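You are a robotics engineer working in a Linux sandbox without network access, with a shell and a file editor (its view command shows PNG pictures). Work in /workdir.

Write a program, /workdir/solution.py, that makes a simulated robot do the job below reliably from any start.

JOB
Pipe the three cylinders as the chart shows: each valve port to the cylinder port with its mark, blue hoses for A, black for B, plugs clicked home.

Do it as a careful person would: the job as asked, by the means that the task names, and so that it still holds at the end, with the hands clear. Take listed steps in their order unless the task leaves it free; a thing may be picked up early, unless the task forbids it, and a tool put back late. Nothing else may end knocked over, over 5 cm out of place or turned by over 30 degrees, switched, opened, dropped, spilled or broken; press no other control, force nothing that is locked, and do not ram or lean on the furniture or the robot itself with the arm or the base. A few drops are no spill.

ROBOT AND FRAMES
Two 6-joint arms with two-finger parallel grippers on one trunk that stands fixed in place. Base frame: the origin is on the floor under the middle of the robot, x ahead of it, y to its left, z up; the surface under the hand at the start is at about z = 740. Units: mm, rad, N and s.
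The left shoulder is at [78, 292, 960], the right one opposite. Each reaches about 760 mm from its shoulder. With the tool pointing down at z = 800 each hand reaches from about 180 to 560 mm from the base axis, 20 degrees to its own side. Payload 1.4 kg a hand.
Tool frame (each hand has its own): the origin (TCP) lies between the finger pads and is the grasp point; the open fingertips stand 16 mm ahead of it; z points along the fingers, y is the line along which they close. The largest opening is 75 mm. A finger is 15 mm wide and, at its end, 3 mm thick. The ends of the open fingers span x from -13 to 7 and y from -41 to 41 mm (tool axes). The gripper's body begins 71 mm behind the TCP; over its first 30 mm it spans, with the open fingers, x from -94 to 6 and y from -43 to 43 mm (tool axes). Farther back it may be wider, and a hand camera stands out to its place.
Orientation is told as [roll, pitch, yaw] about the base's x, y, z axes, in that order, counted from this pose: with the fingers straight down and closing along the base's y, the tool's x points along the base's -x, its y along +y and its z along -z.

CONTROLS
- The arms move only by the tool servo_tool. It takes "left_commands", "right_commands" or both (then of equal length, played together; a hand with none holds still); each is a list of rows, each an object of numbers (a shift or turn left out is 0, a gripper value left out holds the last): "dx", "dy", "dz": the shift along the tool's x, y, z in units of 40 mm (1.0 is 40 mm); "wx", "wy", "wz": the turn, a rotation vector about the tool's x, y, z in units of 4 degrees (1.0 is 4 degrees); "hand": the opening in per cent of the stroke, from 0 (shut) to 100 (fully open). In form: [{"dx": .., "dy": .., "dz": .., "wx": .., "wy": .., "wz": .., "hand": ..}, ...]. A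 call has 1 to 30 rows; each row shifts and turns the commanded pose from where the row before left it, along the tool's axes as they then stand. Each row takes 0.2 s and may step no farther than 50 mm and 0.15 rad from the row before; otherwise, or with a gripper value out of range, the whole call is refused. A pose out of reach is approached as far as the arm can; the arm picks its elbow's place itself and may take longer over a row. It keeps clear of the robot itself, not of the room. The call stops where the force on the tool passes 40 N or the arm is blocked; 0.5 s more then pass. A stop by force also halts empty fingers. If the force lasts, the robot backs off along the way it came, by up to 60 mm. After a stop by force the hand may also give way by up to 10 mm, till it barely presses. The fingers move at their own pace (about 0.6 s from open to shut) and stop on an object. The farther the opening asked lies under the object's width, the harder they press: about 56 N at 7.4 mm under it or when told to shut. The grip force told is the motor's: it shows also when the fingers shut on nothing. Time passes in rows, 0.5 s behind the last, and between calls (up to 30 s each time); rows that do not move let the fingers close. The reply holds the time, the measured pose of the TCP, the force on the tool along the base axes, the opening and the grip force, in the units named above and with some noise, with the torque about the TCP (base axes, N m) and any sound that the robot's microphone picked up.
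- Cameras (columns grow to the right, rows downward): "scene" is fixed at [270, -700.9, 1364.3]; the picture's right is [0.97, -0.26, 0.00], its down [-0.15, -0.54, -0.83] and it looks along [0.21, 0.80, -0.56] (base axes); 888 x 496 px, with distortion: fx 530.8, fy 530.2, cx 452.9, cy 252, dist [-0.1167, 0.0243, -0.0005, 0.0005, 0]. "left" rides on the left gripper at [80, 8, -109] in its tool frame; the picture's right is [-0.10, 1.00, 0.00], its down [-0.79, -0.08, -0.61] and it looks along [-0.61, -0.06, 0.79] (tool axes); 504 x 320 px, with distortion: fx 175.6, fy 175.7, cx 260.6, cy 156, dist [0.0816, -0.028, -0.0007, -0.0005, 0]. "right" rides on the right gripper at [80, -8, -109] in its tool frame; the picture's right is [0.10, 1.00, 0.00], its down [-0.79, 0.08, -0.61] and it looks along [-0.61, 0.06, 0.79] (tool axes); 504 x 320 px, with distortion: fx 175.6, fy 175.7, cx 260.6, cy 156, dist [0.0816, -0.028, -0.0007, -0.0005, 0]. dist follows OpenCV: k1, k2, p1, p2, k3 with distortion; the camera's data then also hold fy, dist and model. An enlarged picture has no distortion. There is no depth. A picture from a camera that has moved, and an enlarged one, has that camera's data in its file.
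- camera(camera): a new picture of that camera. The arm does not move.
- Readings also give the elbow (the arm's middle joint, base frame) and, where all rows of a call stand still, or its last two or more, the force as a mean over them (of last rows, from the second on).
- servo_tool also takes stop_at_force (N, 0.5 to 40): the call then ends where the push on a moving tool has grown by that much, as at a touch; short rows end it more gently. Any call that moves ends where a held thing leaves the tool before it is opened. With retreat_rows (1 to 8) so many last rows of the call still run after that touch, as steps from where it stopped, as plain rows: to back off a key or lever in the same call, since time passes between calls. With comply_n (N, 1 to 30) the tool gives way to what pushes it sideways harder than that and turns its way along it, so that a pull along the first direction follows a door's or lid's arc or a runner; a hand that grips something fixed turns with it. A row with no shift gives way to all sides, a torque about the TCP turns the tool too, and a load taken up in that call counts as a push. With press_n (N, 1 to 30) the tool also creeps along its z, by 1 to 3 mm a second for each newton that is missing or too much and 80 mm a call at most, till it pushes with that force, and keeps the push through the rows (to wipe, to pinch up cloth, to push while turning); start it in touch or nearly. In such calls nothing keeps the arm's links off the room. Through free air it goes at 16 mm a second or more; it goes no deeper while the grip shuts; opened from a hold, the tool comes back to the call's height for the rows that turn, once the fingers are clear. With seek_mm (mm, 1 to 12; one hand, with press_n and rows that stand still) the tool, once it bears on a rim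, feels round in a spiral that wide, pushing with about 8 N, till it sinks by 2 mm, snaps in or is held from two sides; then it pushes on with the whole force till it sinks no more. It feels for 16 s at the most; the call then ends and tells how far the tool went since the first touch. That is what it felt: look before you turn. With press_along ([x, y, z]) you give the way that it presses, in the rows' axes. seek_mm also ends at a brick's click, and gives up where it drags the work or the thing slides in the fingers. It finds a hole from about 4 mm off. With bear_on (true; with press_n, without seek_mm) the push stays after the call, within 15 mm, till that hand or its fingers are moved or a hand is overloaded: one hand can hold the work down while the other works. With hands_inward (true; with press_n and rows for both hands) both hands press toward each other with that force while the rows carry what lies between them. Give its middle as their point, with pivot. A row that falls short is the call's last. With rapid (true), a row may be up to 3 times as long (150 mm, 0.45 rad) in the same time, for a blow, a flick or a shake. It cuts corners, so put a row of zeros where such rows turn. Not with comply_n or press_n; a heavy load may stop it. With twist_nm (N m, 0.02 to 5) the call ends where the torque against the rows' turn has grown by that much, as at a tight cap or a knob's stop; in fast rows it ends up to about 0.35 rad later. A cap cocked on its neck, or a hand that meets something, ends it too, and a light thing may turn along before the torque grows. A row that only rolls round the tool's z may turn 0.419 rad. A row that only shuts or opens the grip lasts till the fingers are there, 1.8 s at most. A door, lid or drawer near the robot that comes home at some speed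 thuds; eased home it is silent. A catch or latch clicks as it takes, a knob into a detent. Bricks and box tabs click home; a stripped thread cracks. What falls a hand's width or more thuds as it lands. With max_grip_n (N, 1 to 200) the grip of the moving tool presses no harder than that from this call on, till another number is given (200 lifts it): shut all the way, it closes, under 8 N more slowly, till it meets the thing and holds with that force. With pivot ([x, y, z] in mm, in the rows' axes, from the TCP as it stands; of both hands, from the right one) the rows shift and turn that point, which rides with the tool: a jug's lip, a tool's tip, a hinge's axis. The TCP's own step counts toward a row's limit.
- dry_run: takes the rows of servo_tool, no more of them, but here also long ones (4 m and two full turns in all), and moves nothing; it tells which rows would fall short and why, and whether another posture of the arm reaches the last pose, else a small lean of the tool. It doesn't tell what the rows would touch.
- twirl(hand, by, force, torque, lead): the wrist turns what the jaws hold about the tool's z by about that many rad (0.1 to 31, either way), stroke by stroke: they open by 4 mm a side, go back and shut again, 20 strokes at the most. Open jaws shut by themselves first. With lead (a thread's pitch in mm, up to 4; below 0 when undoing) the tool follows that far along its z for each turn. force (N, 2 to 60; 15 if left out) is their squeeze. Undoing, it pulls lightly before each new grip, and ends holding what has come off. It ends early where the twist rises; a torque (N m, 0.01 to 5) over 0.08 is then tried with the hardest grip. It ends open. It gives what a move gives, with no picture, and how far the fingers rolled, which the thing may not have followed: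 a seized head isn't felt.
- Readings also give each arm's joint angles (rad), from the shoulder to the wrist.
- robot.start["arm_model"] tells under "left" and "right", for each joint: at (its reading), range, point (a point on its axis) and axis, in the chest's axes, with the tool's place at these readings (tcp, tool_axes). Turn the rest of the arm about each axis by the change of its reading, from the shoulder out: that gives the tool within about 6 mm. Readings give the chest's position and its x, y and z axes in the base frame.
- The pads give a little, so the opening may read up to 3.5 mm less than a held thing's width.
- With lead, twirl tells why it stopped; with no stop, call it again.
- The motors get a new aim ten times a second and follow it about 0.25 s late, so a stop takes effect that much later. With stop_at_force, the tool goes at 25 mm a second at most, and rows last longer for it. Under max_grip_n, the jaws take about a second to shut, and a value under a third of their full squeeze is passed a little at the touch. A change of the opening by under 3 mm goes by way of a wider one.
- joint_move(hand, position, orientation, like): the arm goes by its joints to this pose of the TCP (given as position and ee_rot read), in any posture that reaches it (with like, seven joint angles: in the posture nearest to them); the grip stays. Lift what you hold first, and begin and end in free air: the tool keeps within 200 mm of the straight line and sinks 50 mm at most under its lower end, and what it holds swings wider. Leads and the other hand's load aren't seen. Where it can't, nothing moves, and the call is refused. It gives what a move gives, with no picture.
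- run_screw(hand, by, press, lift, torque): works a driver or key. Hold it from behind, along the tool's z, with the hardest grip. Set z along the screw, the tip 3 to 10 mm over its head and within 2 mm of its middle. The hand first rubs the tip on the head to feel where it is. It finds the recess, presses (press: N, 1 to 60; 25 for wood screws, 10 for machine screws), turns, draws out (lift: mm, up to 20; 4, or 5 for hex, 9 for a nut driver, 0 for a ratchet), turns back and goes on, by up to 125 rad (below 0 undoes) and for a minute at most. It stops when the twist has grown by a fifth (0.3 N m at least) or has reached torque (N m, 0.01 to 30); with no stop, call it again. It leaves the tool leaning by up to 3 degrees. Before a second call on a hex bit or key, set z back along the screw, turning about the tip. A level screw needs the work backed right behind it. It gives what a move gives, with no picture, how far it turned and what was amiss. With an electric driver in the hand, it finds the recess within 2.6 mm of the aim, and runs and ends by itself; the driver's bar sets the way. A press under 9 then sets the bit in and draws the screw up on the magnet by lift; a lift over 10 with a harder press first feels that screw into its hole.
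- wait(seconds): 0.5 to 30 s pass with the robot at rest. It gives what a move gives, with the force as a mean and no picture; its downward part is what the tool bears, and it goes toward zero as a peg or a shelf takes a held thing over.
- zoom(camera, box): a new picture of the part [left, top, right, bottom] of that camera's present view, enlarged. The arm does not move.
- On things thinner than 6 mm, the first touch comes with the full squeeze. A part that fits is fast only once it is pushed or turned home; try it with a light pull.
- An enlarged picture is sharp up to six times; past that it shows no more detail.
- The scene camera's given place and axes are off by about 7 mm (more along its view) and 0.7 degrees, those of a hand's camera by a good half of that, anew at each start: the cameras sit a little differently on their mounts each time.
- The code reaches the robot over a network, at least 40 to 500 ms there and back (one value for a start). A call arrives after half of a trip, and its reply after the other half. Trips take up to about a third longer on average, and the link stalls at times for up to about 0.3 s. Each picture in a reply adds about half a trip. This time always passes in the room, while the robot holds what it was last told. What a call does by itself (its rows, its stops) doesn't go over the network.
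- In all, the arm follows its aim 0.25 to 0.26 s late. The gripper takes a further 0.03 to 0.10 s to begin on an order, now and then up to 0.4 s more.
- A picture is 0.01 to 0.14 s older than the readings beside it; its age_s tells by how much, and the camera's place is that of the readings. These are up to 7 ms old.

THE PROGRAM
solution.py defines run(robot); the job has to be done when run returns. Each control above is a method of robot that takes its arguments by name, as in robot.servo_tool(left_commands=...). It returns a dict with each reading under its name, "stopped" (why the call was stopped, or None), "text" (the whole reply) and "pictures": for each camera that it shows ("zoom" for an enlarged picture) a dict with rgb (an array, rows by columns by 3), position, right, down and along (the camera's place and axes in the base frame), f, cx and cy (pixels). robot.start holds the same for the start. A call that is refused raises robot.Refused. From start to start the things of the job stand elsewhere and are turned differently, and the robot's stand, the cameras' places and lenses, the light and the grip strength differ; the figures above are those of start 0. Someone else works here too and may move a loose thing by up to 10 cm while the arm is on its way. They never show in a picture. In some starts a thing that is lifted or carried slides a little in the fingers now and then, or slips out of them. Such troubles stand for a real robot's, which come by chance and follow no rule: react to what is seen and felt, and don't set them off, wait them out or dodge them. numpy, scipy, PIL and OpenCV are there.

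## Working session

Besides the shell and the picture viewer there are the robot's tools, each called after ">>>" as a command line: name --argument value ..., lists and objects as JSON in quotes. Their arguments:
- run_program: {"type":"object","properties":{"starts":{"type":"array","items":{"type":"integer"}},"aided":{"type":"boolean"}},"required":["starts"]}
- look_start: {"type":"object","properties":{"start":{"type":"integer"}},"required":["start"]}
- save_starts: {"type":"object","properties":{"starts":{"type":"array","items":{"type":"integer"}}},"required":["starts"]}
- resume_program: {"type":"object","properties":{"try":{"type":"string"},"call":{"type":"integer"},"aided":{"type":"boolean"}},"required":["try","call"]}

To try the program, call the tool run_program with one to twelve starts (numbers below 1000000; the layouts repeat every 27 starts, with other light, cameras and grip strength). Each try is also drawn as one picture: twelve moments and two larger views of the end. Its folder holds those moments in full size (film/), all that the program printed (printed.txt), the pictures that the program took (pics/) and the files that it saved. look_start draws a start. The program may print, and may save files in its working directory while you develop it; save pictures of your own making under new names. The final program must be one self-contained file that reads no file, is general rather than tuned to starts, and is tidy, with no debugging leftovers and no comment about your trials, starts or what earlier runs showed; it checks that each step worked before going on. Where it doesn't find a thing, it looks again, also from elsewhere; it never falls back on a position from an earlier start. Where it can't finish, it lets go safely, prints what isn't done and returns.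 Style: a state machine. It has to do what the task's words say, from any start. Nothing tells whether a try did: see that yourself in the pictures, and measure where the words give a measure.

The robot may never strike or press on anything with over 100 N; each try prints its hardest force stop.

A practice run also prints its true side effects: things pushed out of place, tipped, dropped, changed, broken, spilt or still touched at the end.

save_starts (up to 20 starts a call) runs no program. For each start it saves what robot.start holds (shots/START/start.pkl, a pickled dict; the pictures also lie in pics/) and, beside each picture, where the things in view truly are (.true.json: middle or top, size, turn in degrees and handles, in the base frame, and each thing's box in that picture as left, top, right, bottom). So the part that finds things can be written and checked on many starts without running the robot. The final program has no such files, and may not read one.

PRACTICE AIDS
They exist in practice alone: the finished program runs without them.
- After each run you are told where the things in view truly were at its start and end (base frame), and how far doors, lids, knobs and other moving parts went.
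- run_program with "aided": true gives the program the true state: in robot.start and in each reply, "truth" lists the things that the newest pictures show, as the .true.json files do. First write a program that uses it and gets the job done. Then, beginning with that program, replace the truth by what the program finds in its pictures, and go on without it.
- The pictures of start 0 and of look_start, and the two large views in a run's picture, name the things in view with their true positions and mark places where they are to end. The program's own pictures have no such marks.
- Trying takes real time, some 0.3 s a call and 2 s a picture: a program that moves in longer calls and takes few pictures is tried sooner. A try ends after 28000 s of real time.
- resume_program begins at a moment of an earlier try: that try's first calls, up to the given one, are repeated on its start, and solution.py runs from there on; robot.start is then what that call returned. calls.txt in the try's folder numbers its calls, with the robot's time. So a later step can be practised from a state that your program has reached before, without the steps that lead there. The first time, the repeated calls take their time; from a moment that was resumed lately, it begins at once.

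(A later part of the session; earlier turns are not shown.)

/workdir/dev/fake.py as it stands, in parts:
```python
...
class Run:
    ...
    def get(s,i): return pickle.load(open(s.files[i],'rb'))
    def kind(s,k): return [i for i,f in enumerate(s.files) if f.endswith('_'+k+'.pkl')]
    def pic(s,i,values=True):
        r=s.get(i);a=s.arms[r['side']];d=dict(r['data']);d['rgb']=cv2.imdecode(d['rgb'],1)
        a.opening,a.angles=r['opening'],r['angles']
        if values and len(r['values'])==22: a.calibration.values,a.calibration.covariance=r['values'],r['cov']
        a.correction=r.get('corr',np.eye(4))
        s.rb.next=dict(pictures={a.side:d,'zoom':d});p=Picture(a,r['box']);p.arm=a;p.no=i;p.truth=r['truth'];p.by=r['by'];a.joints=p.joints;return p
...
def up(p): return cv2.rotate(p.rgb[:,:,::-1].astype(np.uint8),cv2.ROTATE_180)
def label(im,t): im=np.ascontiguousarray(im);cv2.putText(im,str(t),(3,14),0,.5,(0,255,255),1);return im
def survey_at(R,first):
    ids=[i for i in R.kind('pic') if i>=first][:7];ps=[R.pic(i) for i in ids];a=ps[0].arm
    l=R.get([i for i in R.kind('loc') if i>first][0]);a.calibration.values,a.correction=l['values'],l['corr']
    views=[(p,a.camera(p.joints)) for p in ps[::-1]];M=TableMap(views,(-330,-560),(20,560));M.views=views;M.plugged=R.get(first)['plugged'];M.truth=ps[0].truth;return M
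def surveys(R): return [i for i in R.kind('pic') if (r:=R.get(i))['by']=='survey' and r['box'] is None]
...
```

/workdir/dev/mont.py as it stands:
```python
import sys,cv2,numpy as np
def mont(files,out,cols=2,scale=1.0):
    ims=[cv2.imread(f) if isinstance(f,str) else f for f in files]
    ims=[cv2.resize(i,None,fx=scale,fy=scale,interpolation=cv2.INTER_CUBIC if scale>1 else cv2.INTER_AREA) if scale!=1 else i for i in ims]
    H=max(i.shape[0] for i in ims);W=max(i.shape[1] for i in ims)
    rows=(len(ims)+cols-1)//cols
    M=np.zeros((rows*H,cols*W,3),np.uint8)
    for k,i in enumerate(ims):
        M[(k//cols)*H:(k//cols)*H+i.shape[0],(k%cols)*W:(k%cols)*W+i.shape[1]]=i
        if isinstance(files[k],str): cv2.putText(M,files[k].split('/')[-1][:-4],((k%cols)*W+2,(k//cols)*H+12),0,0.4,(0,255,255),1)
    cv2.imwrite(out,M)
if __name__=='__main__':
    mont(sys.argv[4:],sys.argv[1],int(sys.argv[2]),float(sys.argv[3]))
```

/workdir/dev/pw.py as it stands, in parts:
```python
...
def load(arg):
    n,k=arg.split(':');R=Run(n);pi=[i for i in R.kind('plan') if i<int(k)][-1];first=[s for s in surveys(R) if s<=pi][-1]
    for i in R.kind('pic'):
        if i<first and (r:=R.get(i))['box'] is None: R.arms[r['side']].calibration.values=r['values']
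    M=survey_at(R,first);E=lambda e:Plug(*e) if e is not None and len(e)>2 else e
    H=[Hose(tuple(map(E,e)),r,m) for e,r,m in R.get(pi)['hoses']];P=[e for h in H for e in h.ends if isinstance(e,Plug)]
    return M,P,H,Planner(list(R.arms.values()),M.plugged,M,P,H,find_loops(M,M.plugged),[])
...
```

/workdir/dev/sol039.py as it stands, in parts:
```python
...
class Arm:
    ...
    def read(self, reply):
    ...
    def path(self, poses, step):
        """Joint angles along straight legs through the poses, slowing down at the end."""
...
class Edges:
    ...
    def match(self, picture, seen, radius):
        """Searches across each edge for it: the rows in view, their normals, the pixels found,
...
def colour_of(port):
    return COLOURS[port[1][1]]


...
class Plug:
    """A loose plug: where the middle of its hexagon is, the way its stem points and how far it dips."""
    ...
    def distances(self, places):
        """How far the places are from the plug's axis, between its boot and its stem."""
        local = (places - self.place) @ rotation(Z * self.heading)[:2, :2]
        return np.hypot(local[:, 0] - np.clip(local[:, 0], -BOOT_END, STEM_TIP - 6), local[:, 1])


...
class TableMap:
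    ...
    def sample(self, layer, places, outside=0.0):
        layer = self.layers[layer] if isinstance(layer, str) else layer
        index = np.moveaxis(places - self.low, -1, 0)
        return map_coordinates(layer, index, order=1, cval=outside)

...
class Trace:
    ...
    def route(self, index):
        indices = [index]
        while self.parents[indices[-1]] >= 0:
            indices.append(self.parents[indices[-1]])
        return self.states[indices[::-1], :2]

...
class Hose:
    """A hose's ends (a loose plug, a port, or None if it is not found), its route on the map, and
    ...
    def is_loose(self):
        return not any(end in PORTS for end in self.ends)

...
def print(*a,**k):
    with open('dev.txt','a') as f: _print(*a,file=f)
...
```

```bash
cd /workdir/dev && sed -n 341,372p /workdir/runs/039_start62/dev.txt | cut -c1-200; python3 rv.py 039_start62:400:3; cat t57.py
```

```text
PLAN 11s right blu(-220,127,104|0.97) sw 0 ln 0 t 30 gc 1.3 -> v2A blu(-110,30,35|0.00) c 37  pic 413
   links blu(-220,127,104|0.97)-blu(-220,-324,-103|0.90):40 bla(-175,205,102|0.78)-bla(-221,-238,-83|0.78):40
   loc 413 plan right (47, 0.62) None
pick call 527 pic 415
   fit pick 415 0.77 [ 0.7  2.2  3.3 12.8 -0.6  0.3] blu(-220,127,104|0.97)
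   steer 4 [-0.3 -0.2  0.1]
   gap 15.9
   loc 417 survey right (392, 0.87) [-0.9  0.2 -0.6 -0.1 -0.1  0. ]
   count 4 unseen 0 0
PLAN 6s left blu(-101,34,19|0.91) sw 0 ln 0 t 30 gc 0.2 -> v2A None c 25 land blu(-130,384,90|0.00) pic 426
   links blu(-101,34,19|0.91)-blu(-215,-359,-94|0.89):40 bla(-223,-245,-95|0.83)-bla(-174,206,102|0.80):40
   loc 426 plan left (217, 0.88) [0.5 1.3 0.2 0.1 0.1 0.2]
pick call 556 pic 428
   fit pick 428 0.70 [ -4.1  -0.4   0.7 -13.    2.8  -0.3] blu(-101,34,19|0.91)
   steer 2 [-1.  -0.4  0.4]
   gap 16.1
   extra 569 {'heard': 'thud, thud'}
align call 577 pic 430
   steer 2 [-0.3  1.4  0.8]
   fit align 430 0.78 [ 2.  -0.   0.4  0.4 -0.7 -0.1] 
   loc 432 align left (286, 0.8) [-1.  -0.1  0.2  0.2  0.1 -0.1]
   tip [-17.4   1.    1.3] True
enter call 586 pic 435
   steer 5 [-1.3 -0.6 -0.9]
   push 5 [9.6 0.5 0.3] [-12.1, 6.9, -0.7] 16.1
   fit enter 435 0.80 [ -0.3   0.1   0.1 -11.6   0.    0.2] 
   loc 437 enter left (276, 0.84) [-2.4  0.  -0.2  0.1  0.1 -0.3]
   tip [7.6 0.2 0. ] True
   extra 597 {'heard': 'snap'}
   push 2 [15.7  0.8 -0. ] [-9.9, 4.2, 0.3] 16.1
HOME v2A tries 0 n 9
   fit confirm 440 0.76 [ 2.3 -2.4  1.1  0.3  0.4 -0.4] 
from fake import *
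import sys
R=Run(sys.argv[1]);M=pickle.load(open(R.dir+'/moves.pkl','rb'))
for m in M:
    if m['side']==sys.argv[2] and int(sys.argv[3])<=m['call']<int(sys.argv[4]):
        a=R.arms[m['side']];f=lambda q:a.chain.forward(q)[0][:3,3]
        tw=twist_between(a.chain.forward(m['aims'][-1])[0],a.chain.forward(m['q'])[0])*[1,1,1,57,57,57]
        print(m['call'],m['by'],int(m['ok']),int(m['known']),len(m['aims']),f(m['q']).round(),'d',tw.round(),'q',np.degrees(m['q']).round(),'dq',np.degrees(m['q']-m['aims'][-1]).round(1))
```

View /workdir/v/a.png

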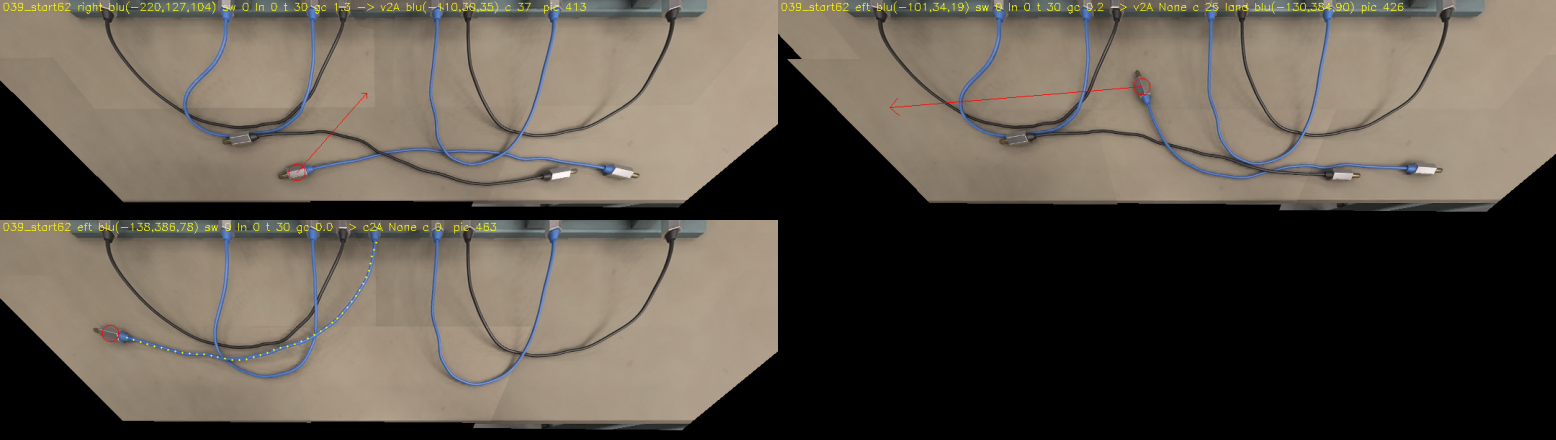

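```bash
cd /workdir/dev && grep -n "^PLAN [0-9]\|^HOME\|^[a-z_]*: \|extra.*\(thud\|pop\)" /workdir/runs/039_start64/dev.txt | cut -c1-170 | sed -n 13,75p; cat fake.py
```

```text
173:PLAN 10s right blu(-86,-247,-90|0.82) sw 0 ln 0 t 30 gc 0.0 -> v3A None c 35 land blu(-130,-422,-90|0.00) pic 206
193:HOME v3A tries 0 n 7
223:PLAN 2s right blu(-238,-74,-177|0.00) sw 180 ln 0 t -17 gc 3.3 -> DRAG blu(-120,-182,-120|0.00) c 18 land blu(-85,-123,-120|0.00) pic 268
249:survey: no plug can be taken
317:survey: no plug can be taken
340:survey: no plug can be taken
345:PLAN 1s right blu(-250,-170,-178|0.66) sw 204 ln 0 t -17 gc 40.7 -> c3A blu(-185,-330,-100|0.00) c 95  pic 482
355:PLAN 0s right blu(-197,-325,-108|0.87) sw 0 ln 0 t 30 gc 0.0 -> c3A None c 0  pic 497
376:HOME c3A tries 0 n 8
381:PLAN 5s right bla(-215,-242,-91|0.87) sw 0 ln 0 t 30 gc 0.0 -> v2B None c 47 land bla(-150,-384,-90|0.00) pic 522
402:HOME v2B tries 0 n 9
408:PLAN 2s right bla(-108,-355,-57|0.76) sw 0 ln 0 t 30 gc 24.8 -> c2B None c 69  pic 549
428:HOME c2B tries 0 n 10
451:PLAN 1s right blu(-231,64,92|0.90) sw 0 ln 0 t 30 gc 0.2 -> v2A blu(-135,30,35|0.00) c 18  pic 598
475:PLAN 1s left blu(-131,32,36|0.97) sw 0 ln 0 t 30 gc 0.3 -> v2A None c 8 land blu(-130,384,90|0.00) pic 631
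482:hoist: the left arm did not get there: held back
531:PLAN 1s left blu(-112,154,26|0.85) sw 0 ln 0 t 30 gc 0.0 -> v2A None c 9 land blu(-130,384,90|0.00) pic 704
538:hoist: the left arm did not get there: held back
540:   extra 902 {'heard': 'thud'}
591:PLAN 1s left blu(-196,265,82|0.93) sw -12 ln -0 t 30 gc 1.3 -> v2A None c 6 land blu(-130,384,90|0.00) pic 781
598:hoist: the left arm did not get there: held back
656:PLAN 1s left blu(-167,274,73|0.87) sw 0 ln 0 t 30 gc 0.0 -> v2A None c 5 land blu(-130,384,90|0.00) pic 866
663:hoist: the left arm did not get there: held back
718:PLAN 1s left blu(-165,277,74|0.86) sw -12 ln -0 t 30 gc 4.3 -> v2A None c 11 land blu(-130,384,90|0.00) pic 947
725:hoist: the left arm did not get there: held back
783:PLAN 1s left blu(-162,277,72|0.85) sw 12 ln 0 t 30 gc 7.3 -> v2A None c 12 land blu(-130,384,90|0.00) pic 1032
790:hoist: the left arm did not get there: held back
848:PLAN 1s left blu(-164,272,69|0.88) sw -24 ln -0 t 30 gc 11.5 -> v2A None c 17 land blu(-130,384,90|0.00) pic 1117
855:hoist: the left arm did not get there: held back
913:PLAN 1s left blu(-164,276,71|0.87) sw 0 ln 12 t 30 gc 15.8 -> v2A None c 21 land blu(-130,384,90|0.00) pic 1202
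920:hoist: the left arm did not get there: held back
935:seat: c2B stands out 2
993:PLAN 2s left blu(-168,268,84|0.71) sw 0 ln -12 t 30 gc 18.8 -> v2A None c 24 land blu(-130,384,90|0.00) pic 1307
1000:hoist: the left arm did not get there: held back
1055:PLAN 1s left blu(-170,272,113|0.95) sw 180 ln 0 t 30 gc 18.0 -> v2A blu(-160,360,100|0.00) c 33  pic 1388
1092:PLAN 4s left blu(-57,9,-32|0.00) sw 0 ln 0 t 30 gc 0.7 -> DRAG blu(-120,-94,-85|0.00) c 9 land blu(-122,-75,-85|0.00) pic 1437
1127:PLAN 4s right blu(-58,-23,-24|0.00) sw 12 ln 0 t 30 gc 1.3 -> DRAG blu(-120,-129,-85|0.00) c 9 land blu(-120,-129,-85|0.00) pic 1484
1132:drag: the fingers shut to 7 mm, not on one hose
1160:PLAN 3s left blu(-43,-17,-17|0.00) sw 0 ln 0 t 30 gc 1.5 -> DRAG blu(-120,-123,-84|0.00) c 9 land blu(-120,-123,-84|0.00) pic 1527
1165:drag: the fingers shut to 14 mm, not on one hose
1190:PLAN 4s left blu(-76,-23,-30|0.00) sw 0 ln 0 t 30 gc 1.2 -> DRAG blu(-120,-108,-84|0.00) c 10 land blu(-120,-104,-84|0.00) pic 1566
1209:PLAN 3s right blu(-70,-40,-43|0.00) sw 24 ln 0 t 30 gc 2.5 -> DRAG blu(-120,-109,-78|0.00) c 12 land blu(-123,-96,-78|0.00) pic 1593
1241:PLAN 3s left blu(-99,-18,-49|0.00) sw 0 ln 0 t 30 gc 1.2 -> DRAG blu(-160,-31,-84|0.00) c 15 land blu(-161,-26,-84|0.00) pic 1636
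1257:PLAN 1s left blu(-158,14,-140|0.88) sw 12 ln 0 t 30 gc 2.8 -> v2A None c 13 land blu(-130,384,90|0.00) pic 1659
1264:hoist: the left arm did not get there: held back
1283:seat: v3A stands out 4
1294:seat: v3A stands out 2
1345:PLAN 1s left blu(-102,155,11|0.92) sw 12 ln 0 t 30 gc 4.3 -> v2A None c 13 land blu(-130,384,90|0.00) pic 1770
1352:hoist: the left arm did not get there: held back
1404:PLAN 1s left blu(-184,272,76|0.96) sw 0 ln 0 t 30 gc 6.0 -> v2A None c 12 land blu(-130,384,90|0.00) pic 1847
1411:hoist: the left arm did not get there: held back
import sys,pickle;sys.path.insert(0,'/workdir/dev')
from lib import *
np.set_printoptions(precision=2,suppress=True,linewidth=170)
class Fake:
    class Refused(Exception): pass
    def __init__(s,start): s.start=start;s.next=None
    def camera(s,camera): return s.next or s.start
    def zoom(s,camera,box): return s.next
def start(n): return pickle.load(open(f'/workdir/shots/{n}/start.pkl','rb'))
def draw(pic,edges,seen,s=2,flip=True):
    im=cv2.resize(pic.rgb[:,:,::-1].astype(np.uint8),None,fx=s,fy=s,interpolation=cv2.INTER_CUBIC)
    rows,px,n,sc=edges.in_view(pic,seen)
    for (a,b),k in zip(px,rows[:,12]): cv2.circle(im,(int((a+.5)*s),int((b+.5)*s)),1,[(0,0,255),(0,255,0),(255,255,0),(255,0,255)][int(k)],-1)
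    return cv2.rotate(im,cv2.ROTATE_180) if flip else im
import glob,os
class Run:
    def __init__(s,name):
        s.dir=sorted(glob.glob(f'/workdir/runs/{name}'))[0];s.files=sorted(glob.glob(s.dir+'/rec/*.pkl'))
        s.rb=Fake(s.get(0)['start']);s.arms={h:Arm(s.rb,h) for h in('left','right')}
    def get(s,i): return pickle.load(open(s.files[i],'rb'))
    def kind(s,k): return [i for i,f in enumerate(s.files) if f.endswith('_'+k+'.pkl')]
    def pic(s,i,values=True):
        r=s.get(i);a=s.arms[r['side']];d=dict(r['data']);d['rgb']=cv2.imdecode(d['rgb'],1)
        a.opening,a.angles=r['opening'],r['angles']
        if values and len(r['values'])==22: a.calibration.values,a.calibration.covariance=r['values'],r['cov']
        a.correction=r.get('corr',np.eye(4))
        s.rb.next=dict(pictures={a.side:d,'zoom':d});p=Picture(a,r['box']);p.arm=a;p.no=i;p.truth=r['truth'];p.by=r['by'];a.joints=p.joints;return p
from mont import mont
def mapimg(M,plugs=(),s=1.3,rgb=None):
    L=M.layers;im=np.dstack([L['blue']+L['steel']*.6+L['table']*.25,L['brass']+L['steel']*.6+L['table']*.25,L['black']+L['brass']+L['steel']*.6+L['table']*.25]) if rgb is None else rgb
    im=np.ascontiguousarray(cv2.resize((np.clip(im,0,1)*255).astype(np.uint8)[::-1,::-1],None,fx=s,fy=s));H,W=M.known.shape
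    M.f=f=lambda p:(int((W-.5-(p[1]-M.low[1]))*s),int((H-.5-(p[0]-M.low[0]))*s))
    for p in plugs: cv2.arrowedLine(im,f(p.point(-22)),f(p.point(27)),(0,255,0),1);cv2.putText(im,'%.2f'%p.score,f(p.place+[-22,0]),0,.45,(255,255,255) if p.colour=='black' else (255,255,0),1)
    return im
def up(p): return cv2.rotate(p.rgb[:,:,::-1].astype(np.uint8),cv2.ROTATE_180)
def label(im,t): im=np.ascontiguousarray(im);cv2.putText(im,str(t),(3,14),0,.5,(0,255,255),1);return im
def survey_at(R,first):
    ids=[i for i in R.kind('pic') if i>=first][:7];ps=[R.pic(i) for i in ids];a=ps[0].arm
    l=R.get([i for i in R.kind('loc') if i>first][0]);a.calibration.values,a.correction=l['values'],l['corr']
    views=[(p,a.camera(p.joints)) for p in ps[::-1]];M=TableMap(views,(-330,-560),(20,560));M.views=views;M.plugged=R.get(first)['plugged'];M.truth=ps[0].truth;return M
def surveys(R): return [i for i in R.kind('pic') if (r:=R.get(i))['by']=='survey' and r['box'] is None]
def rgbmap(M):
    H,W=M.known.shape;xs,ys=np.meshgrid(np.arange(H)+M.low[0],np.arange(W)+M.low[1],indexing='ij');pts=np.dstack([xs,ys,np.full(xs.shape,8.)]);col=np.zeros(pts.shape,np.float32)
    for p,cam in M.views[::-1]:
        px=p.pixels(carried(inverse(cam),pts)).astype(np.float32);sh=p.shows(px,1);col[sh]=cv2.remap(p.rgb,px,None,cv2.INTER_LINEAR)[sh]
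    return (col[...,::-1]/255)**.8
```

```bash
cd /workdir/dev && python3 rv.py 039_start64:500:6; sed -n 381,450p /workdir/runs/039_start64/dev.txt | grep "links\|fit pick\|count" | cut -c1-260
```

```text
   links blu(-201,107,115|0.94)-blu(-113,-337,-81|0.89):40 bla(-215,-242,-91|0.87)-bla(-231,207,112|0.81):40
   fit pick 524 0.56 [ 1.4 -1.2 -4.6 11.  -0.8 -3.2] bla(-215,-242,-91|0.87)
   fit count 546 0.48 [-2.9 -3.7 -1.3 -1.6 -1.8  8.2] bla(-103,-357,-65|0.76)
   count 2 unseen 1 0
   links blu(-232,73,97|0.89)-?:0 bla(-108,-355,-57|0.76)-v2B:40
   fit pick 551 0.50 [ 3.7 -3.5 -5.2 -0.5  1.8  0.4] bla(-108,-355,-57|0.76)
   fit count 573 0.28 [  3.8   0.7   3.5   4.7 -22.6   5.4] blu(-162,-125,135|0.60)
   fit count 573 0.27 [14.9  2.2  2.4 -2.8 -1.   3.4] blu(-162,-125,135|0.60)
   fit count 573 0.28 [  5.3   0.   13.6 -12.   -2.6  -1. ] blu(-162,-125,135|0.60)
   fit count 577 0.21 [ 9.6 -5.2 -2.4 14.3 -8.1  8.7] blu(-157,-133,137|0.56)
   fit count 577 0.26 [ 17.6  -1.2  -7.8  -9.7 -14.7   2. ] blu(-157,-133,137|0.56)
   fit count 577 0.30 [  6.5   0.   12.5  -8.3 -22.2   3.6] blu(-157,-133,137|0.56)
   fit count 581 0.21 [ 8.3 -0.5 -5.4 -1.6 19.7  8.7] blu(-175,-101,-78|0.55)
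   fit count 581 0.22 [  7.1  -3.7 -10.4   4.5  20.8   7. ] blu(-175,-101,-78|0.55)
   fit count 581 0.23 [ 16.2   4.8 -12.2   4.3 -10.9   1.4] blu(-175,-101,-78|0.55)
   fit count 585 0.16 [-8.4 -8.6 -3.4 10.7  7.2 -6.3] blu(-48,-65,-22|0.55)
   fit count 585 0.21 [ 0.2  9.6 -1.6 -6.5  8.8 13. ] blu(-48,-65,-22|0.55)
   fit count 585 0.17 [  5.9   5.8  -2.3 -18.7   3.8  16.2] blu(-48,-65,-22|0.55)
   fit count 589 0.27 [10.6 -0.3  2.9 -1.9 -7.2 10.5] blu(-147,-148,-67|0.52)
   fit count 589 0.24 [-3.3 11.9 -5.1 -2.2  4.8  3.8] blu(-147,-148,-67|0.52)
   fit count 589 0.23 [-2.7 -1.1  3.4 11.9 -1.2 -0.2] blu(-147,-148,-67|0.52)
   fit count 593 0.13 [ 9.5 -3.6  1.5 -9.4 -6.6  7. ] blu(-152,-158,-132|0.52)
   fit count 593 0.24 [ -1.9   6.8 -16.9  -2.6   6.7  -1.4] blu(-152,-158,-132|0.52)
   fit count 593 0.22 [ -5.2 -10.4  19.   -8.2   4.8   8.5] blu(-152,-158,-132|0.52)
   count 1 unseen 1 0
```

View /workdir/v/a.png

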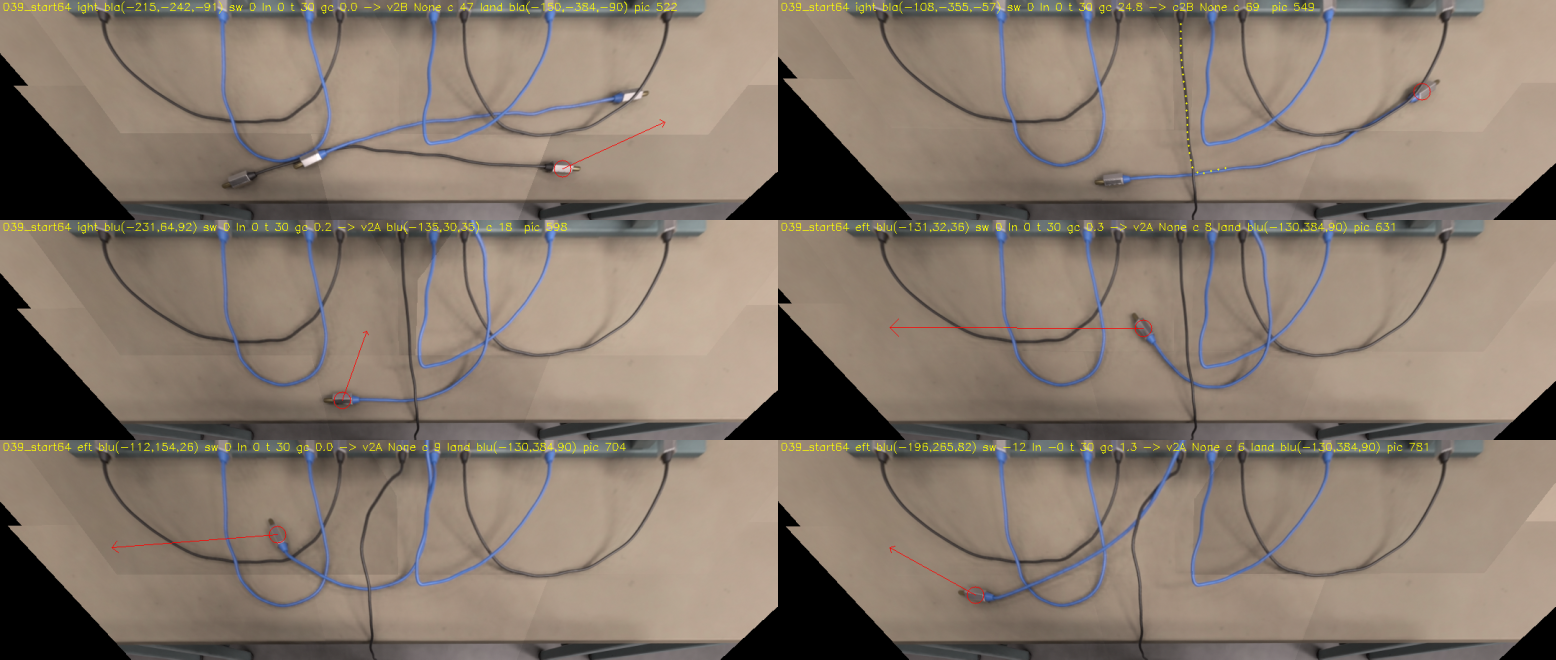

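```bash
cd /workdir/dev && nproc && cat > t66.py <<'E'
from fake import *
import re
from multiprocessing import Pool
def mk(e): return Plug(*e) if e is not None and not isinstance(e[1],str) else e
def job(d):
    out=[]
    try: R=Run(d)
    except Exception as e: return out
    S=surveys(R);T=open(R.dir+'/dev.txt').read().split('\n');PL=[(i,l) for i,l in enumerate(T) if l.startswith('PLAN')];pl=R.kind('plan')
    for k,(i,l) in enumerate(PL):
        if not re.match(r'PLAN \d',l) or 'DRAG' in l: continue
        no=int(l.split()[-1]);nones=0
        while k-1-nones>=0 and PL[k-1-nones][1].startswith('PLAN none') and nones<4 and int(PL[k-1-nones][1].split()[2])>0:
            nones+=1
            if int(PL[k-nones][1].split()[2])==1: break
        if nones and 'no plug can' in '\n'.join(T[PL[k-1][0]:i]): nones=0
        H=[Hose(tuple(map(mk,e)),r,m) for e,r,m in R.get(pl[k])['hoses']]
        p=np.array(re.findall(r'\((-?\d+),(-?\d+),',l)[0],float)
        me=[h for h in H if any(isinstance(e,Plug) and np.linalg.norm(e.place-p)<3 for e in h.ends)]
        if not me or not me[0].is_loose(): continue
        me=me[0];col=next(e.colour for e in me.ends if e)
        M=survey_at(R,[s for s in S if s<=no][-1-nones]);own=M.sample(col,me.route);cr=[]
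        for o in H:
            if o is me: continue
            c=np.linalg.norm(me.route[:,None]-o.route,axis=2).min(1)<3.5
            oc=next(e.colour if isinstance(e,Plug) else colour_of(e) for e in o.ends if e)
            if c.any():
                runs=np.split(np.flatnonzero(c),np.flatnonzero(np.diff(np.flatnonzero(c))>2)+1)
                cr+=['=' if oc==col else 'U' if own[r].min()<.35 else 'o' for r in runs]+[' ']
            for e in o.ends:
                if isinstance(e,Plug) and e.distances(me.route).min()<7: cr+=['P ']
        end=PL[k+1][0] if k+1<len(PL) else len(T);seg='\n'.join(T[i:end])
        res=[x[:40] for x in re.findall(r'^(?:hoist|align|lay_down): .*',seg,re.M)]+['thud']*('thud' in seg)
        dev=''
        if 'land' in l and 'HOME' in seg:
            land=np.array(re.findall(r'\((-?\d+),(-?\d+),',l)[1],float);nx=PL[k+1][1]
            if re.match(r'PLAN \d',nx) and 'DRAG' not in nx: dev=int(np.linalg.norm(np.array(re.findall(r'\((-?\d+),(-?\d+),',nx)[0],float)-land))
            else: dev=999
        out.append((d,no,'hoist' if 'land' in l else 'hand',''.join(cr),dev,res))
    return out
if __name__=='__main__':
    ds=[os.path.basename(d) for p in('034','036','037','039') for d in sorted(glob.glob('/workdir/runs/%s*'%p))]
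    with Pool(4) as P: res=sum(P.map(job,ds,1),[])
    pickle.dump(res,open('/tmp/burden.pkl','wb'))
E
time OMP_NUM_THREADS=1 python3 t66.py; cat > t67.py <<'E'
import pickle,collections
res=pickle.load(open('/tmp/burden.pkl','rb'))
g=collections.defaultdict(list)
for r in res:
    if r[2]=='hoist':
        k='U' if 'U' in r[3] else 'P' if 'P' in r[3] else '=' if '=' in r[3] else 'o' if 'o' in r[3] else '-'
        g[k].append(r)
for k,v in g.items():
    bad=[r for r in v if r[5] or (r[4]!='' and r[4]>90)]
    print(k,len(v),len(bad))
    for r in bad: print('    ',r[0][-11:],r[1],repr(r[3]),r[4],[x.replace('the ','').replace('did not get th','') for x in r[5]])
E
python3 t67.py
```

```text
2
- 206 50
     034_start25 577 '' 112 []
     034_start26 593 ''  ['align: plug sits too badly in fi']
     034_start27 255 ''  ['hoist: left arm ere: h']
     034_start27 338 ''  ['hoist: left arm ere: h']
     034_start27 483 '' 999 []
     034_start28 50 ''  ['hoist: right arm ere: ']
     034_start28 199 ''  ['hoist: right arm ere: ']
     034_start28 497 ''  ['hoist: right arm ere: ']
     034_start28 779 ''  ['lay_down: right arm er', 'lay_down: right arm er', 'lay_down: right arm er']
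     034_start29 307 '' 113 []
     034_start30 391 ''  ['hoist: right arm ere: ']
     034_start33 514 '' 120 []
     034_start34 264 ''  ['lay_down: right arm er', 'lay_down: right arm er']
     034_start34 331 '' 115 []
     036_start36 201 '' 96 []
     036_start39 111 '' 225 []
     036_start53 210 ''  ['align: plug sits too badly in fi']
     036_start54 419 '' 999 []
     036_start55 44 '' 203 []
     036_start55 128 ''  ['hoist: right arm ere: ', 'lay_down: right arm er', 'lay_down: right arm er', 'lay_down: right arm er', 'thud']
     037_start40 134 '' 115 []
     037_start41 504 '' 999 []
     037_start43 722 ''  ['hoist: left arm ere: h']
     037_start43 1350 ''  ['hoist: left arm ere: h']
     037_start43 1395 ''  ['hoist: left arm ere: h']
     037_start43 1442 '' 999 []
     037_start44 349 '' 999 []
     037_start45 239 '' 154 []
     037_start48 163 ''  ['thud']
     037_start48 309 '' 153 []
     037_start48 384 '' 104 []
     039_start50 349 '' 122 []
     039_start57 591 '' 525 []
     039_start58 44 '' 100 []
     039_start58 356 '' 96 ['thud']
     039_start59 106 '' 999 []
     039_start62 326 ''  ['hoist: left arm ere: h']
     039_start64 206 '' 999 []
     039_start64 631 ''  ['hoist: left arm ere: h']
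     039_start64 704 ''  ['hoist: left arm ere: h', 'thud']
     039_start64 781 ''  ['hoist: left arm ere: h']
     039_start64 866 ''  ['hoist: left arm ere: h']
     039_start64 947 ''  ['hoist: left arm ere: h']
     039_start64 1032 ''  ['hoist: left arm ere: h']
     039_start64 1117 ''  ['hoist: left arm ere: h']
     039_start64 1202 ''  ['hoist: left arm ere: h']
     039_start64 1307 ''  ['hoist: left arm ere: h']
     039_start64 1659 ''  ['hoist: left arm ere: h']
     039_start64 1770 ''  ['hoist: left arm ere: h']
     039_start64 1847 ''  ['hoist: left arm ere: h']
P 25 6
     034_start28 297 'o o P '  ['hoist: right arm ere: ']
     034_start28 334 'o P '  ['hoist: right arm ere: ']
     034_start28 583 '= P '  ['hoist: right arm ere: ']
     034_start28 632 '= P '  ['hoist: right arm ere: ', 'thud']
     036_start53 438 'P ' 91 []
     039_start57 212 'P ' 999 []
U 16 3
     037_start43 325 'U P ' 999 []
     039_start57 865 'U ' 999 []
     039_start62 426 'oU ' 8 ['thud']
o 28 4
     034_start28 683 'oo '  ['hoist: right arm ere: ']
     037_start48 98 'o ' 147 []
     037_start49 443 'oo '  ['hoist: left arm ere: h', 'lay_down: left arm ere']
     039_start63 288 'o ' 138 []
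= 11 5
     034_start28 534 '= '  ['hoist: right arm ere: ']
     034_start28 736 '== '  ['hoist: right arm ere: ']
     036_start35 361 '= o '  ['hoist: left arm ere: h']
     037_start46 242 '= o '  ['align: plug sits too badly in fi']
     037_start47 48 '= '  ['lay_down: right arm er']
real	2m8.808s
user	3m56.897s
sys	0m9.113s
```

```bash
cd /workdir/dev && time OMP_NUM_THREADS=1 python3 rv.py 039_start64:206:2 039_start59:106:2 039_start57:212:2 039_start57:591:2 037_start44:349:2 037_start41:504:2
```

```text
real	0m14.646s
user	0m14.247s
sys	0m1.172s
```

View /workdir/v/a.png

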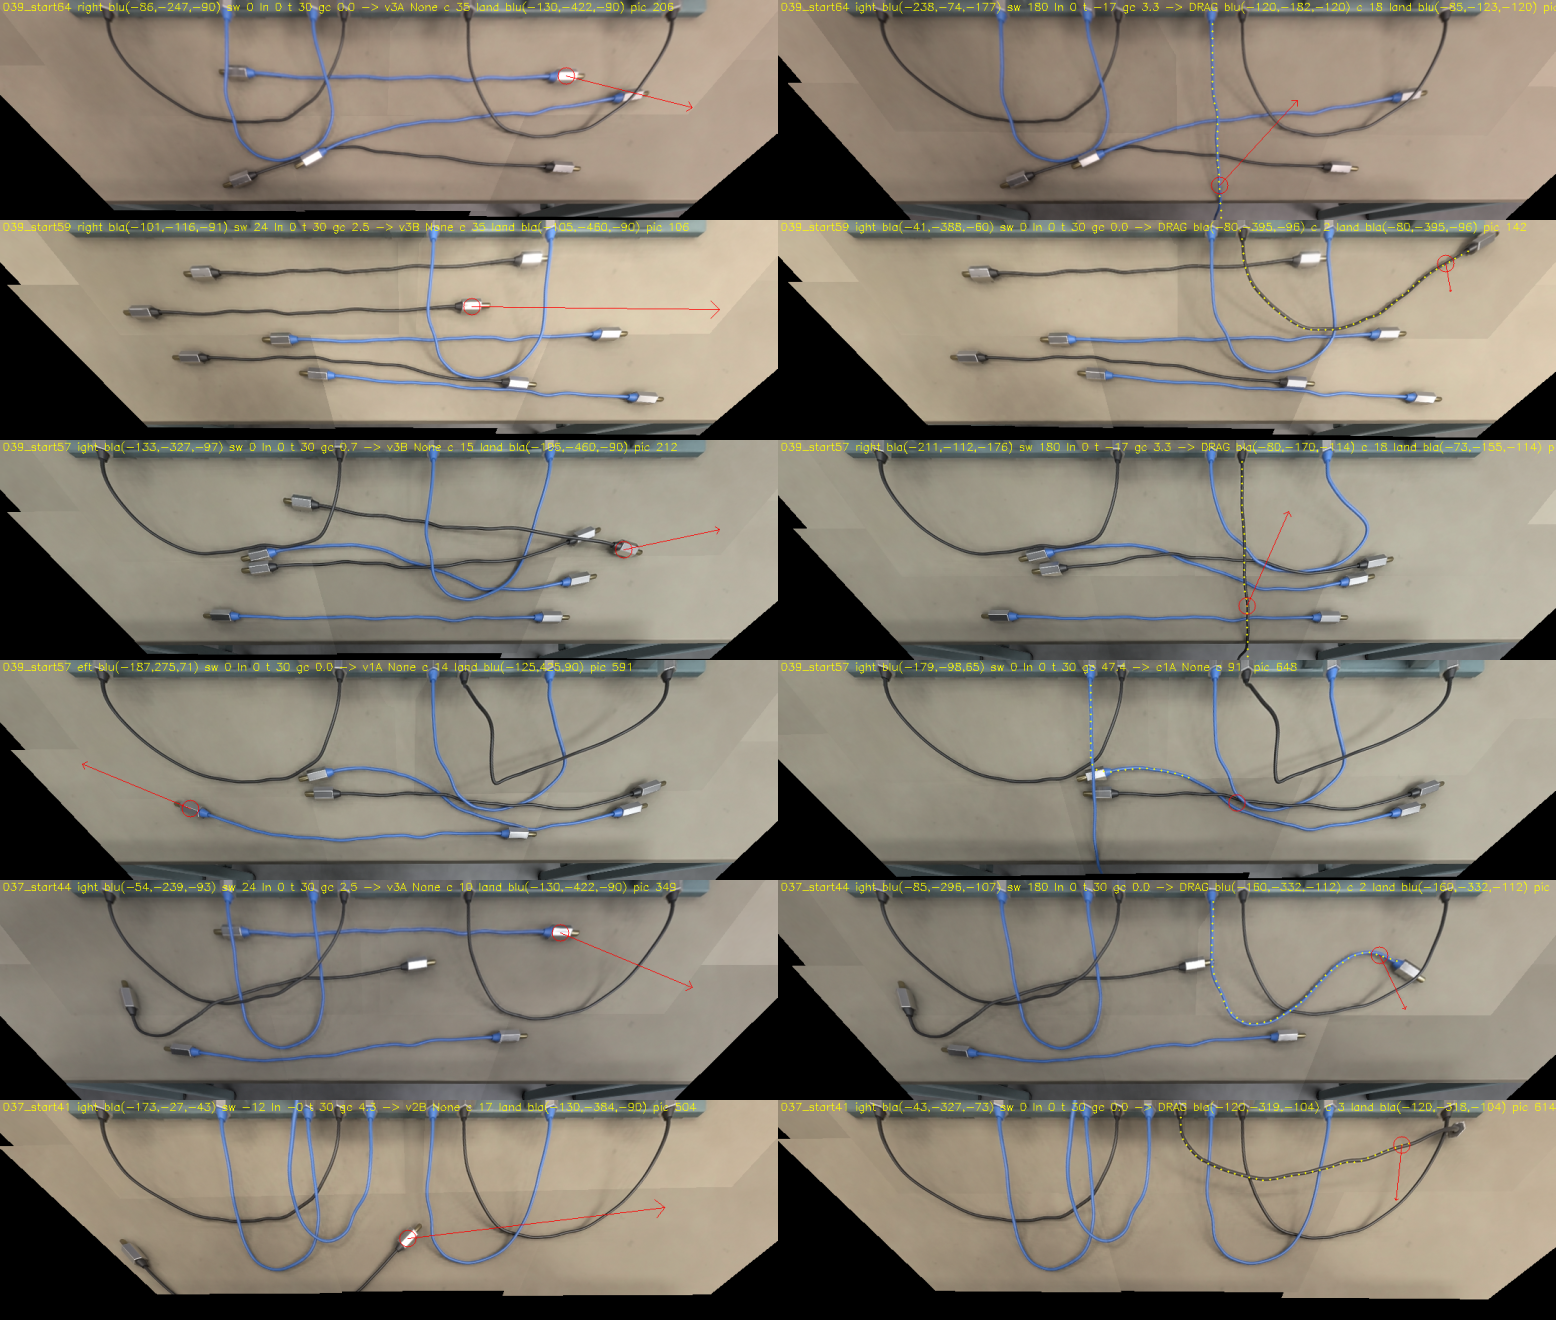

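```bash
cd /workdir/dev && cat pw.py; grep -n -A26 "^PLAN.*pic 591" /workdir/runs/039_start57/dev.txt | cut -c1-150;  grep -n -A22 "^PLAN.*pic 206" /workdir/runs/039_start64/dev.txt | cut -c1-150
```

```text
from fake import *
import time,lib
# pw.py run:picno ... all wishes of the planner at a logged plan
def F(e): return '?' if e is None else '%s(%.0f,%.0f,%.0f)'%(e.colour[:3],*e.place,np.degrees(e.heading)) if isinstance(e,Plug) else e[0][0]+e[1]
def load(arg):
    n,k=arg.split(':');R=Run(n);pi=[i for i in R.kind('plan') if i<int(k)][-1];first=[s for s in surveys(R) if s<=pi][-1]
    for i in R.kind('pic'):
        if i<first and (r:=R.get(i))['box'] is None: R.arms[r['side']].calibration.values=r['values']
    M=survey_at(R,first);E=lambda e:Plug(*e) if e is not None and len(e)>2 else e
    H=[Hose(tuple(map(E,e)),r,m) for e,r,m in R.get(pi)['hoses']];P=[e for h in H for e in h.ends if isinstance(e,Plug)]
    return M,P,H,Planner(list(R.arms.values()),M.plugged,M,P,H,find_loops(M,M.plugged),[])
def G(m): return '-' if m is None else '%s sw%.0f t%.0f gc%.0f %s c%.0f'%(m.grasp.arm.side[0],np.degrees(m.grasp.swing),np.degrees(m.grasp.tilt),m.grasp.cost,F(m.spot or m.landing) if (m.spot or m.landing) else '',m.cost)
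if __name__=='__main__':
  ims=[]
  for arg in sys.argv[1:]:
    v=arg.endswith('v');arg=arg.rstrip('v');M,P,H,PL=load(arg);print(arg)
    if v:
      for h in H+[h.reversed() for h in H]:
        if h.is_loose() and h.ends[0] is not None:
            for port in open_ports(M.plugged):
                if colour_of(port)==h.ends[0].colour and other_port(port) not in M.plugged and PL.takers(port):
                    print('  ',F(h.ends[0]),F(port),'out %.0f land %.0f'%(PL.outlook(h,port),PL.landings(h.ends[0],port)[0][0]),'| D',G(PL.direct(h.ends[0],port)),'| H',G(PL.handover(h.ends[0],port)))
    t=time.time();m=PL.choose(True);print('  ->',m and F(m.grasp.plug),m and m.port and F(m.port),G(m),'%.0fs'%(time.time()-t))
    im=mapimg(M,P,1.0,rgbmap(M))
    if m:
        pts=[m.grasp.plug.place]+([m.landing.place] if m.landing is not None else [])+[m.spot.place if m.spot else PORTS[m.port][:2]]
        for a,b in zip(pts,pts[1:]): cv2.arrowedLine(im,M.f(a),M.f(b),(0,0,255),1,tipLength=.05)
    ims.append(cv2.resize(label(im[:305,20:-20],arg),None,fx=.72,fy=.72,interpolation=cv2.INTER_AREA))
  mont(ims,'/workdir/v/a.png',2)
447:PLAN 3s left blu(-187,275,71|0.96) sw 0 ln 0 t 30 gc 0.0 -> v1A None c 14 land blu(-125,425,90|0.00) pic 591
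448-   links blu(-187,275,71|0.96)-blu(-222,-180,-91|0.91):103 blu(-141,98,105|0.92)-blu(-188,-337,-76|0.90):103 bla(-166,90,91|0.86)-bla(-158,-362,-7
449-   loc 591 plan left (85, 0.73) None
450-pick call 701 pic 593
451-   fit pick 593 0.70 [ -5.8  -1.   -0.1 -11.4   0.1  -0.8] blu(-187,275,71|0.96)
452-   steer 2 [-0.6 -0.1 -0.7]
453-   gap 16.0
454-align call 720 pic 595
455-   steer 2 [-2.7  1.5  0.6]
456-   fit align 595 0.79 [-1.5 -0.1 -0.6 11.9  0.  -0. ] 
457-   loc 597 align left (478, 0.85) [ 0.5  1.   0.5  0.2  0.1 -0.2]
458-   tip [-22.    2.4  -0.1] True
459-enter call 728 pic 600
460-   steer 4 [-1.3  0.6 -0.4]
461-   push 5 [ 7.8  0.3 -0. ] [-10.8, 3.5, 0.5] 16.0
462-   fit enter 600 0.79 [ 0.   0.1  0.  12.1 -0.1  0.2] 
463-   loc 602 enter left (349, 0.81) [-1.1  0.7  0.7  0.2  0.1 -0.3]
464-   tip [ 6.3 -0.   0.3] True
465-   extra 738 {'heard': 'snap'}
466-   push 2 [14.5 -0.2 -0.4] [-8.2, 4.7, 0.7] 16.0
467-HOME v1A tries 0 n 7
468-   fit confirm 605 0.74 [ 3.1 -1.  -0.4  0.3  0.4 -0.4] 
469-   out v1A 0.3
470-   loc 607 survey right (494, 0.86) [-0.3  1.5 -1.2 -0.2 -0.  -0.2]
471-   fit count 615 0.24 [ 9.5  4.3 -4.5 -1.6  3.2 11.7] blu(-129,112,161|0.65)
472-   fit count 615 0.23 [ 10.    2.  -21.1  -2.3  -3.6  11.1] blu(-129,112,161|0.65)
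473-   fit count 615 0.27 [ 6.6  4.7 17.3 -0.3 -1.5 -0.6] blu(-129,112,161|0.65)
173:PLAN 10s right blu(-86,-247,-90|0.82) sw 0 ln 0 t 30 gc 0.0 -> v3A None c 35 land blu(-130,-422,-90|0.00) pic 206
174-   links blu(-199,106,119|0.91)-blu(-113,-338,-82|0.86):108 blu(-82,211,88|0.85)-blu(-86,-247,-90|0.82):108 bla(-215,-241,-91|0.84)-?:0
175-   loc 206 plan right (91, 0.7) None
176-pick call 347 pic 208
177-   fit pick 208 0.67 [-2.  -1.3 -1.1 -1.1  0.8  0.2] blu(-86,-247,-90|0.82)
178-   steer 4 [-0.7  0.1 -0.2]
179-   gap 15.7
180-align call 368 pic 210
181-   steer 2 [-3.1 -0.5 -2.4]
182-   fit align 210 0.73 [-1.4 -0.1 -0.1 -0.6 -1.9 -0.3] 
183-   loc 212 align right (347, 0.82) [ 0.2 -0.6 -0.2 -0.2  0.   0.2]
184-   tip [-22.4  -0.7  -2.4] True
185-enter call 376 pic 215
186-   steer 2 [ 0.7  0.1 -0.1]
187-   push 5 [ 9.1 -0.5  0.7] [-11.2, -2.3, 2.5] 15.7
188-   fit enter 215 0.76 [-0.  -0.   0.  -0.7 -0.2 -0. ] 
189-   loc 217 enter right (317, 0.82) [-0.9 -0.5  0.  -0.1  0.1  0.5]
190-   tip [7.8 0.1 0.7] True
191-   extra 384 {'heard': 'snap'}
192-   push 2 [14.8 -0.3  0.3] [-10.3, -3.7, 1.6] 15.7
193-HOME v3A tries 0 n 7
194-   fit confirm 220 0.73 [ 2.7  1.3  0.1 11.8  0.4  0.3] 
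195-   out v3A 0.2
```

```bash
cd /workdir/dev && cat > t68.py <<'E'
from fake import *
ims=[]
for a in sys.argv[1:]:
    n,k=a.split(':');R=Run(n)
    for i in k.split(','):
        p=R.pic(int(i));ims.append(label(up(p),n[-2:]+' '+i+' '+p.by))
mont(ims,'/workdir/v/a.png',3)
E
python3 t68.py 039_start57:596,601,607 039_start64:211,216,222; ls /workdir/runs/039_start57/film; ls /workdir/runs/039_start57/
```

```text
00_0s.png
01_54s.png
02_126s.png
03_266s.png
04_459s.png
05_710s.png
06_975s.png
07_1216s.png
08_1503s.png
09_2063s.png
10_2555s.png
11_3108s.png
calls.txt
dev.txt
film
film.png
moves.pkl
pics
printed.txt
rec
solution.pyTraceback (most recent call last):
  File "/workdir/dev/t68.py", line 6, in <module>
    p=R.pic(int(i));ims.append(label(up(p),n[-2:]+' '+i+' '+p.by))
  File "/workdir/dev/fake.py", line 23, in pic
    r=s.get(i);a=s.arms[r['side']];d=dict(r['data']);d['rgb']=cv2.imdecode(d['rgb'],1)
                        ~^^^^^^^^
KeyError: 'side'
```

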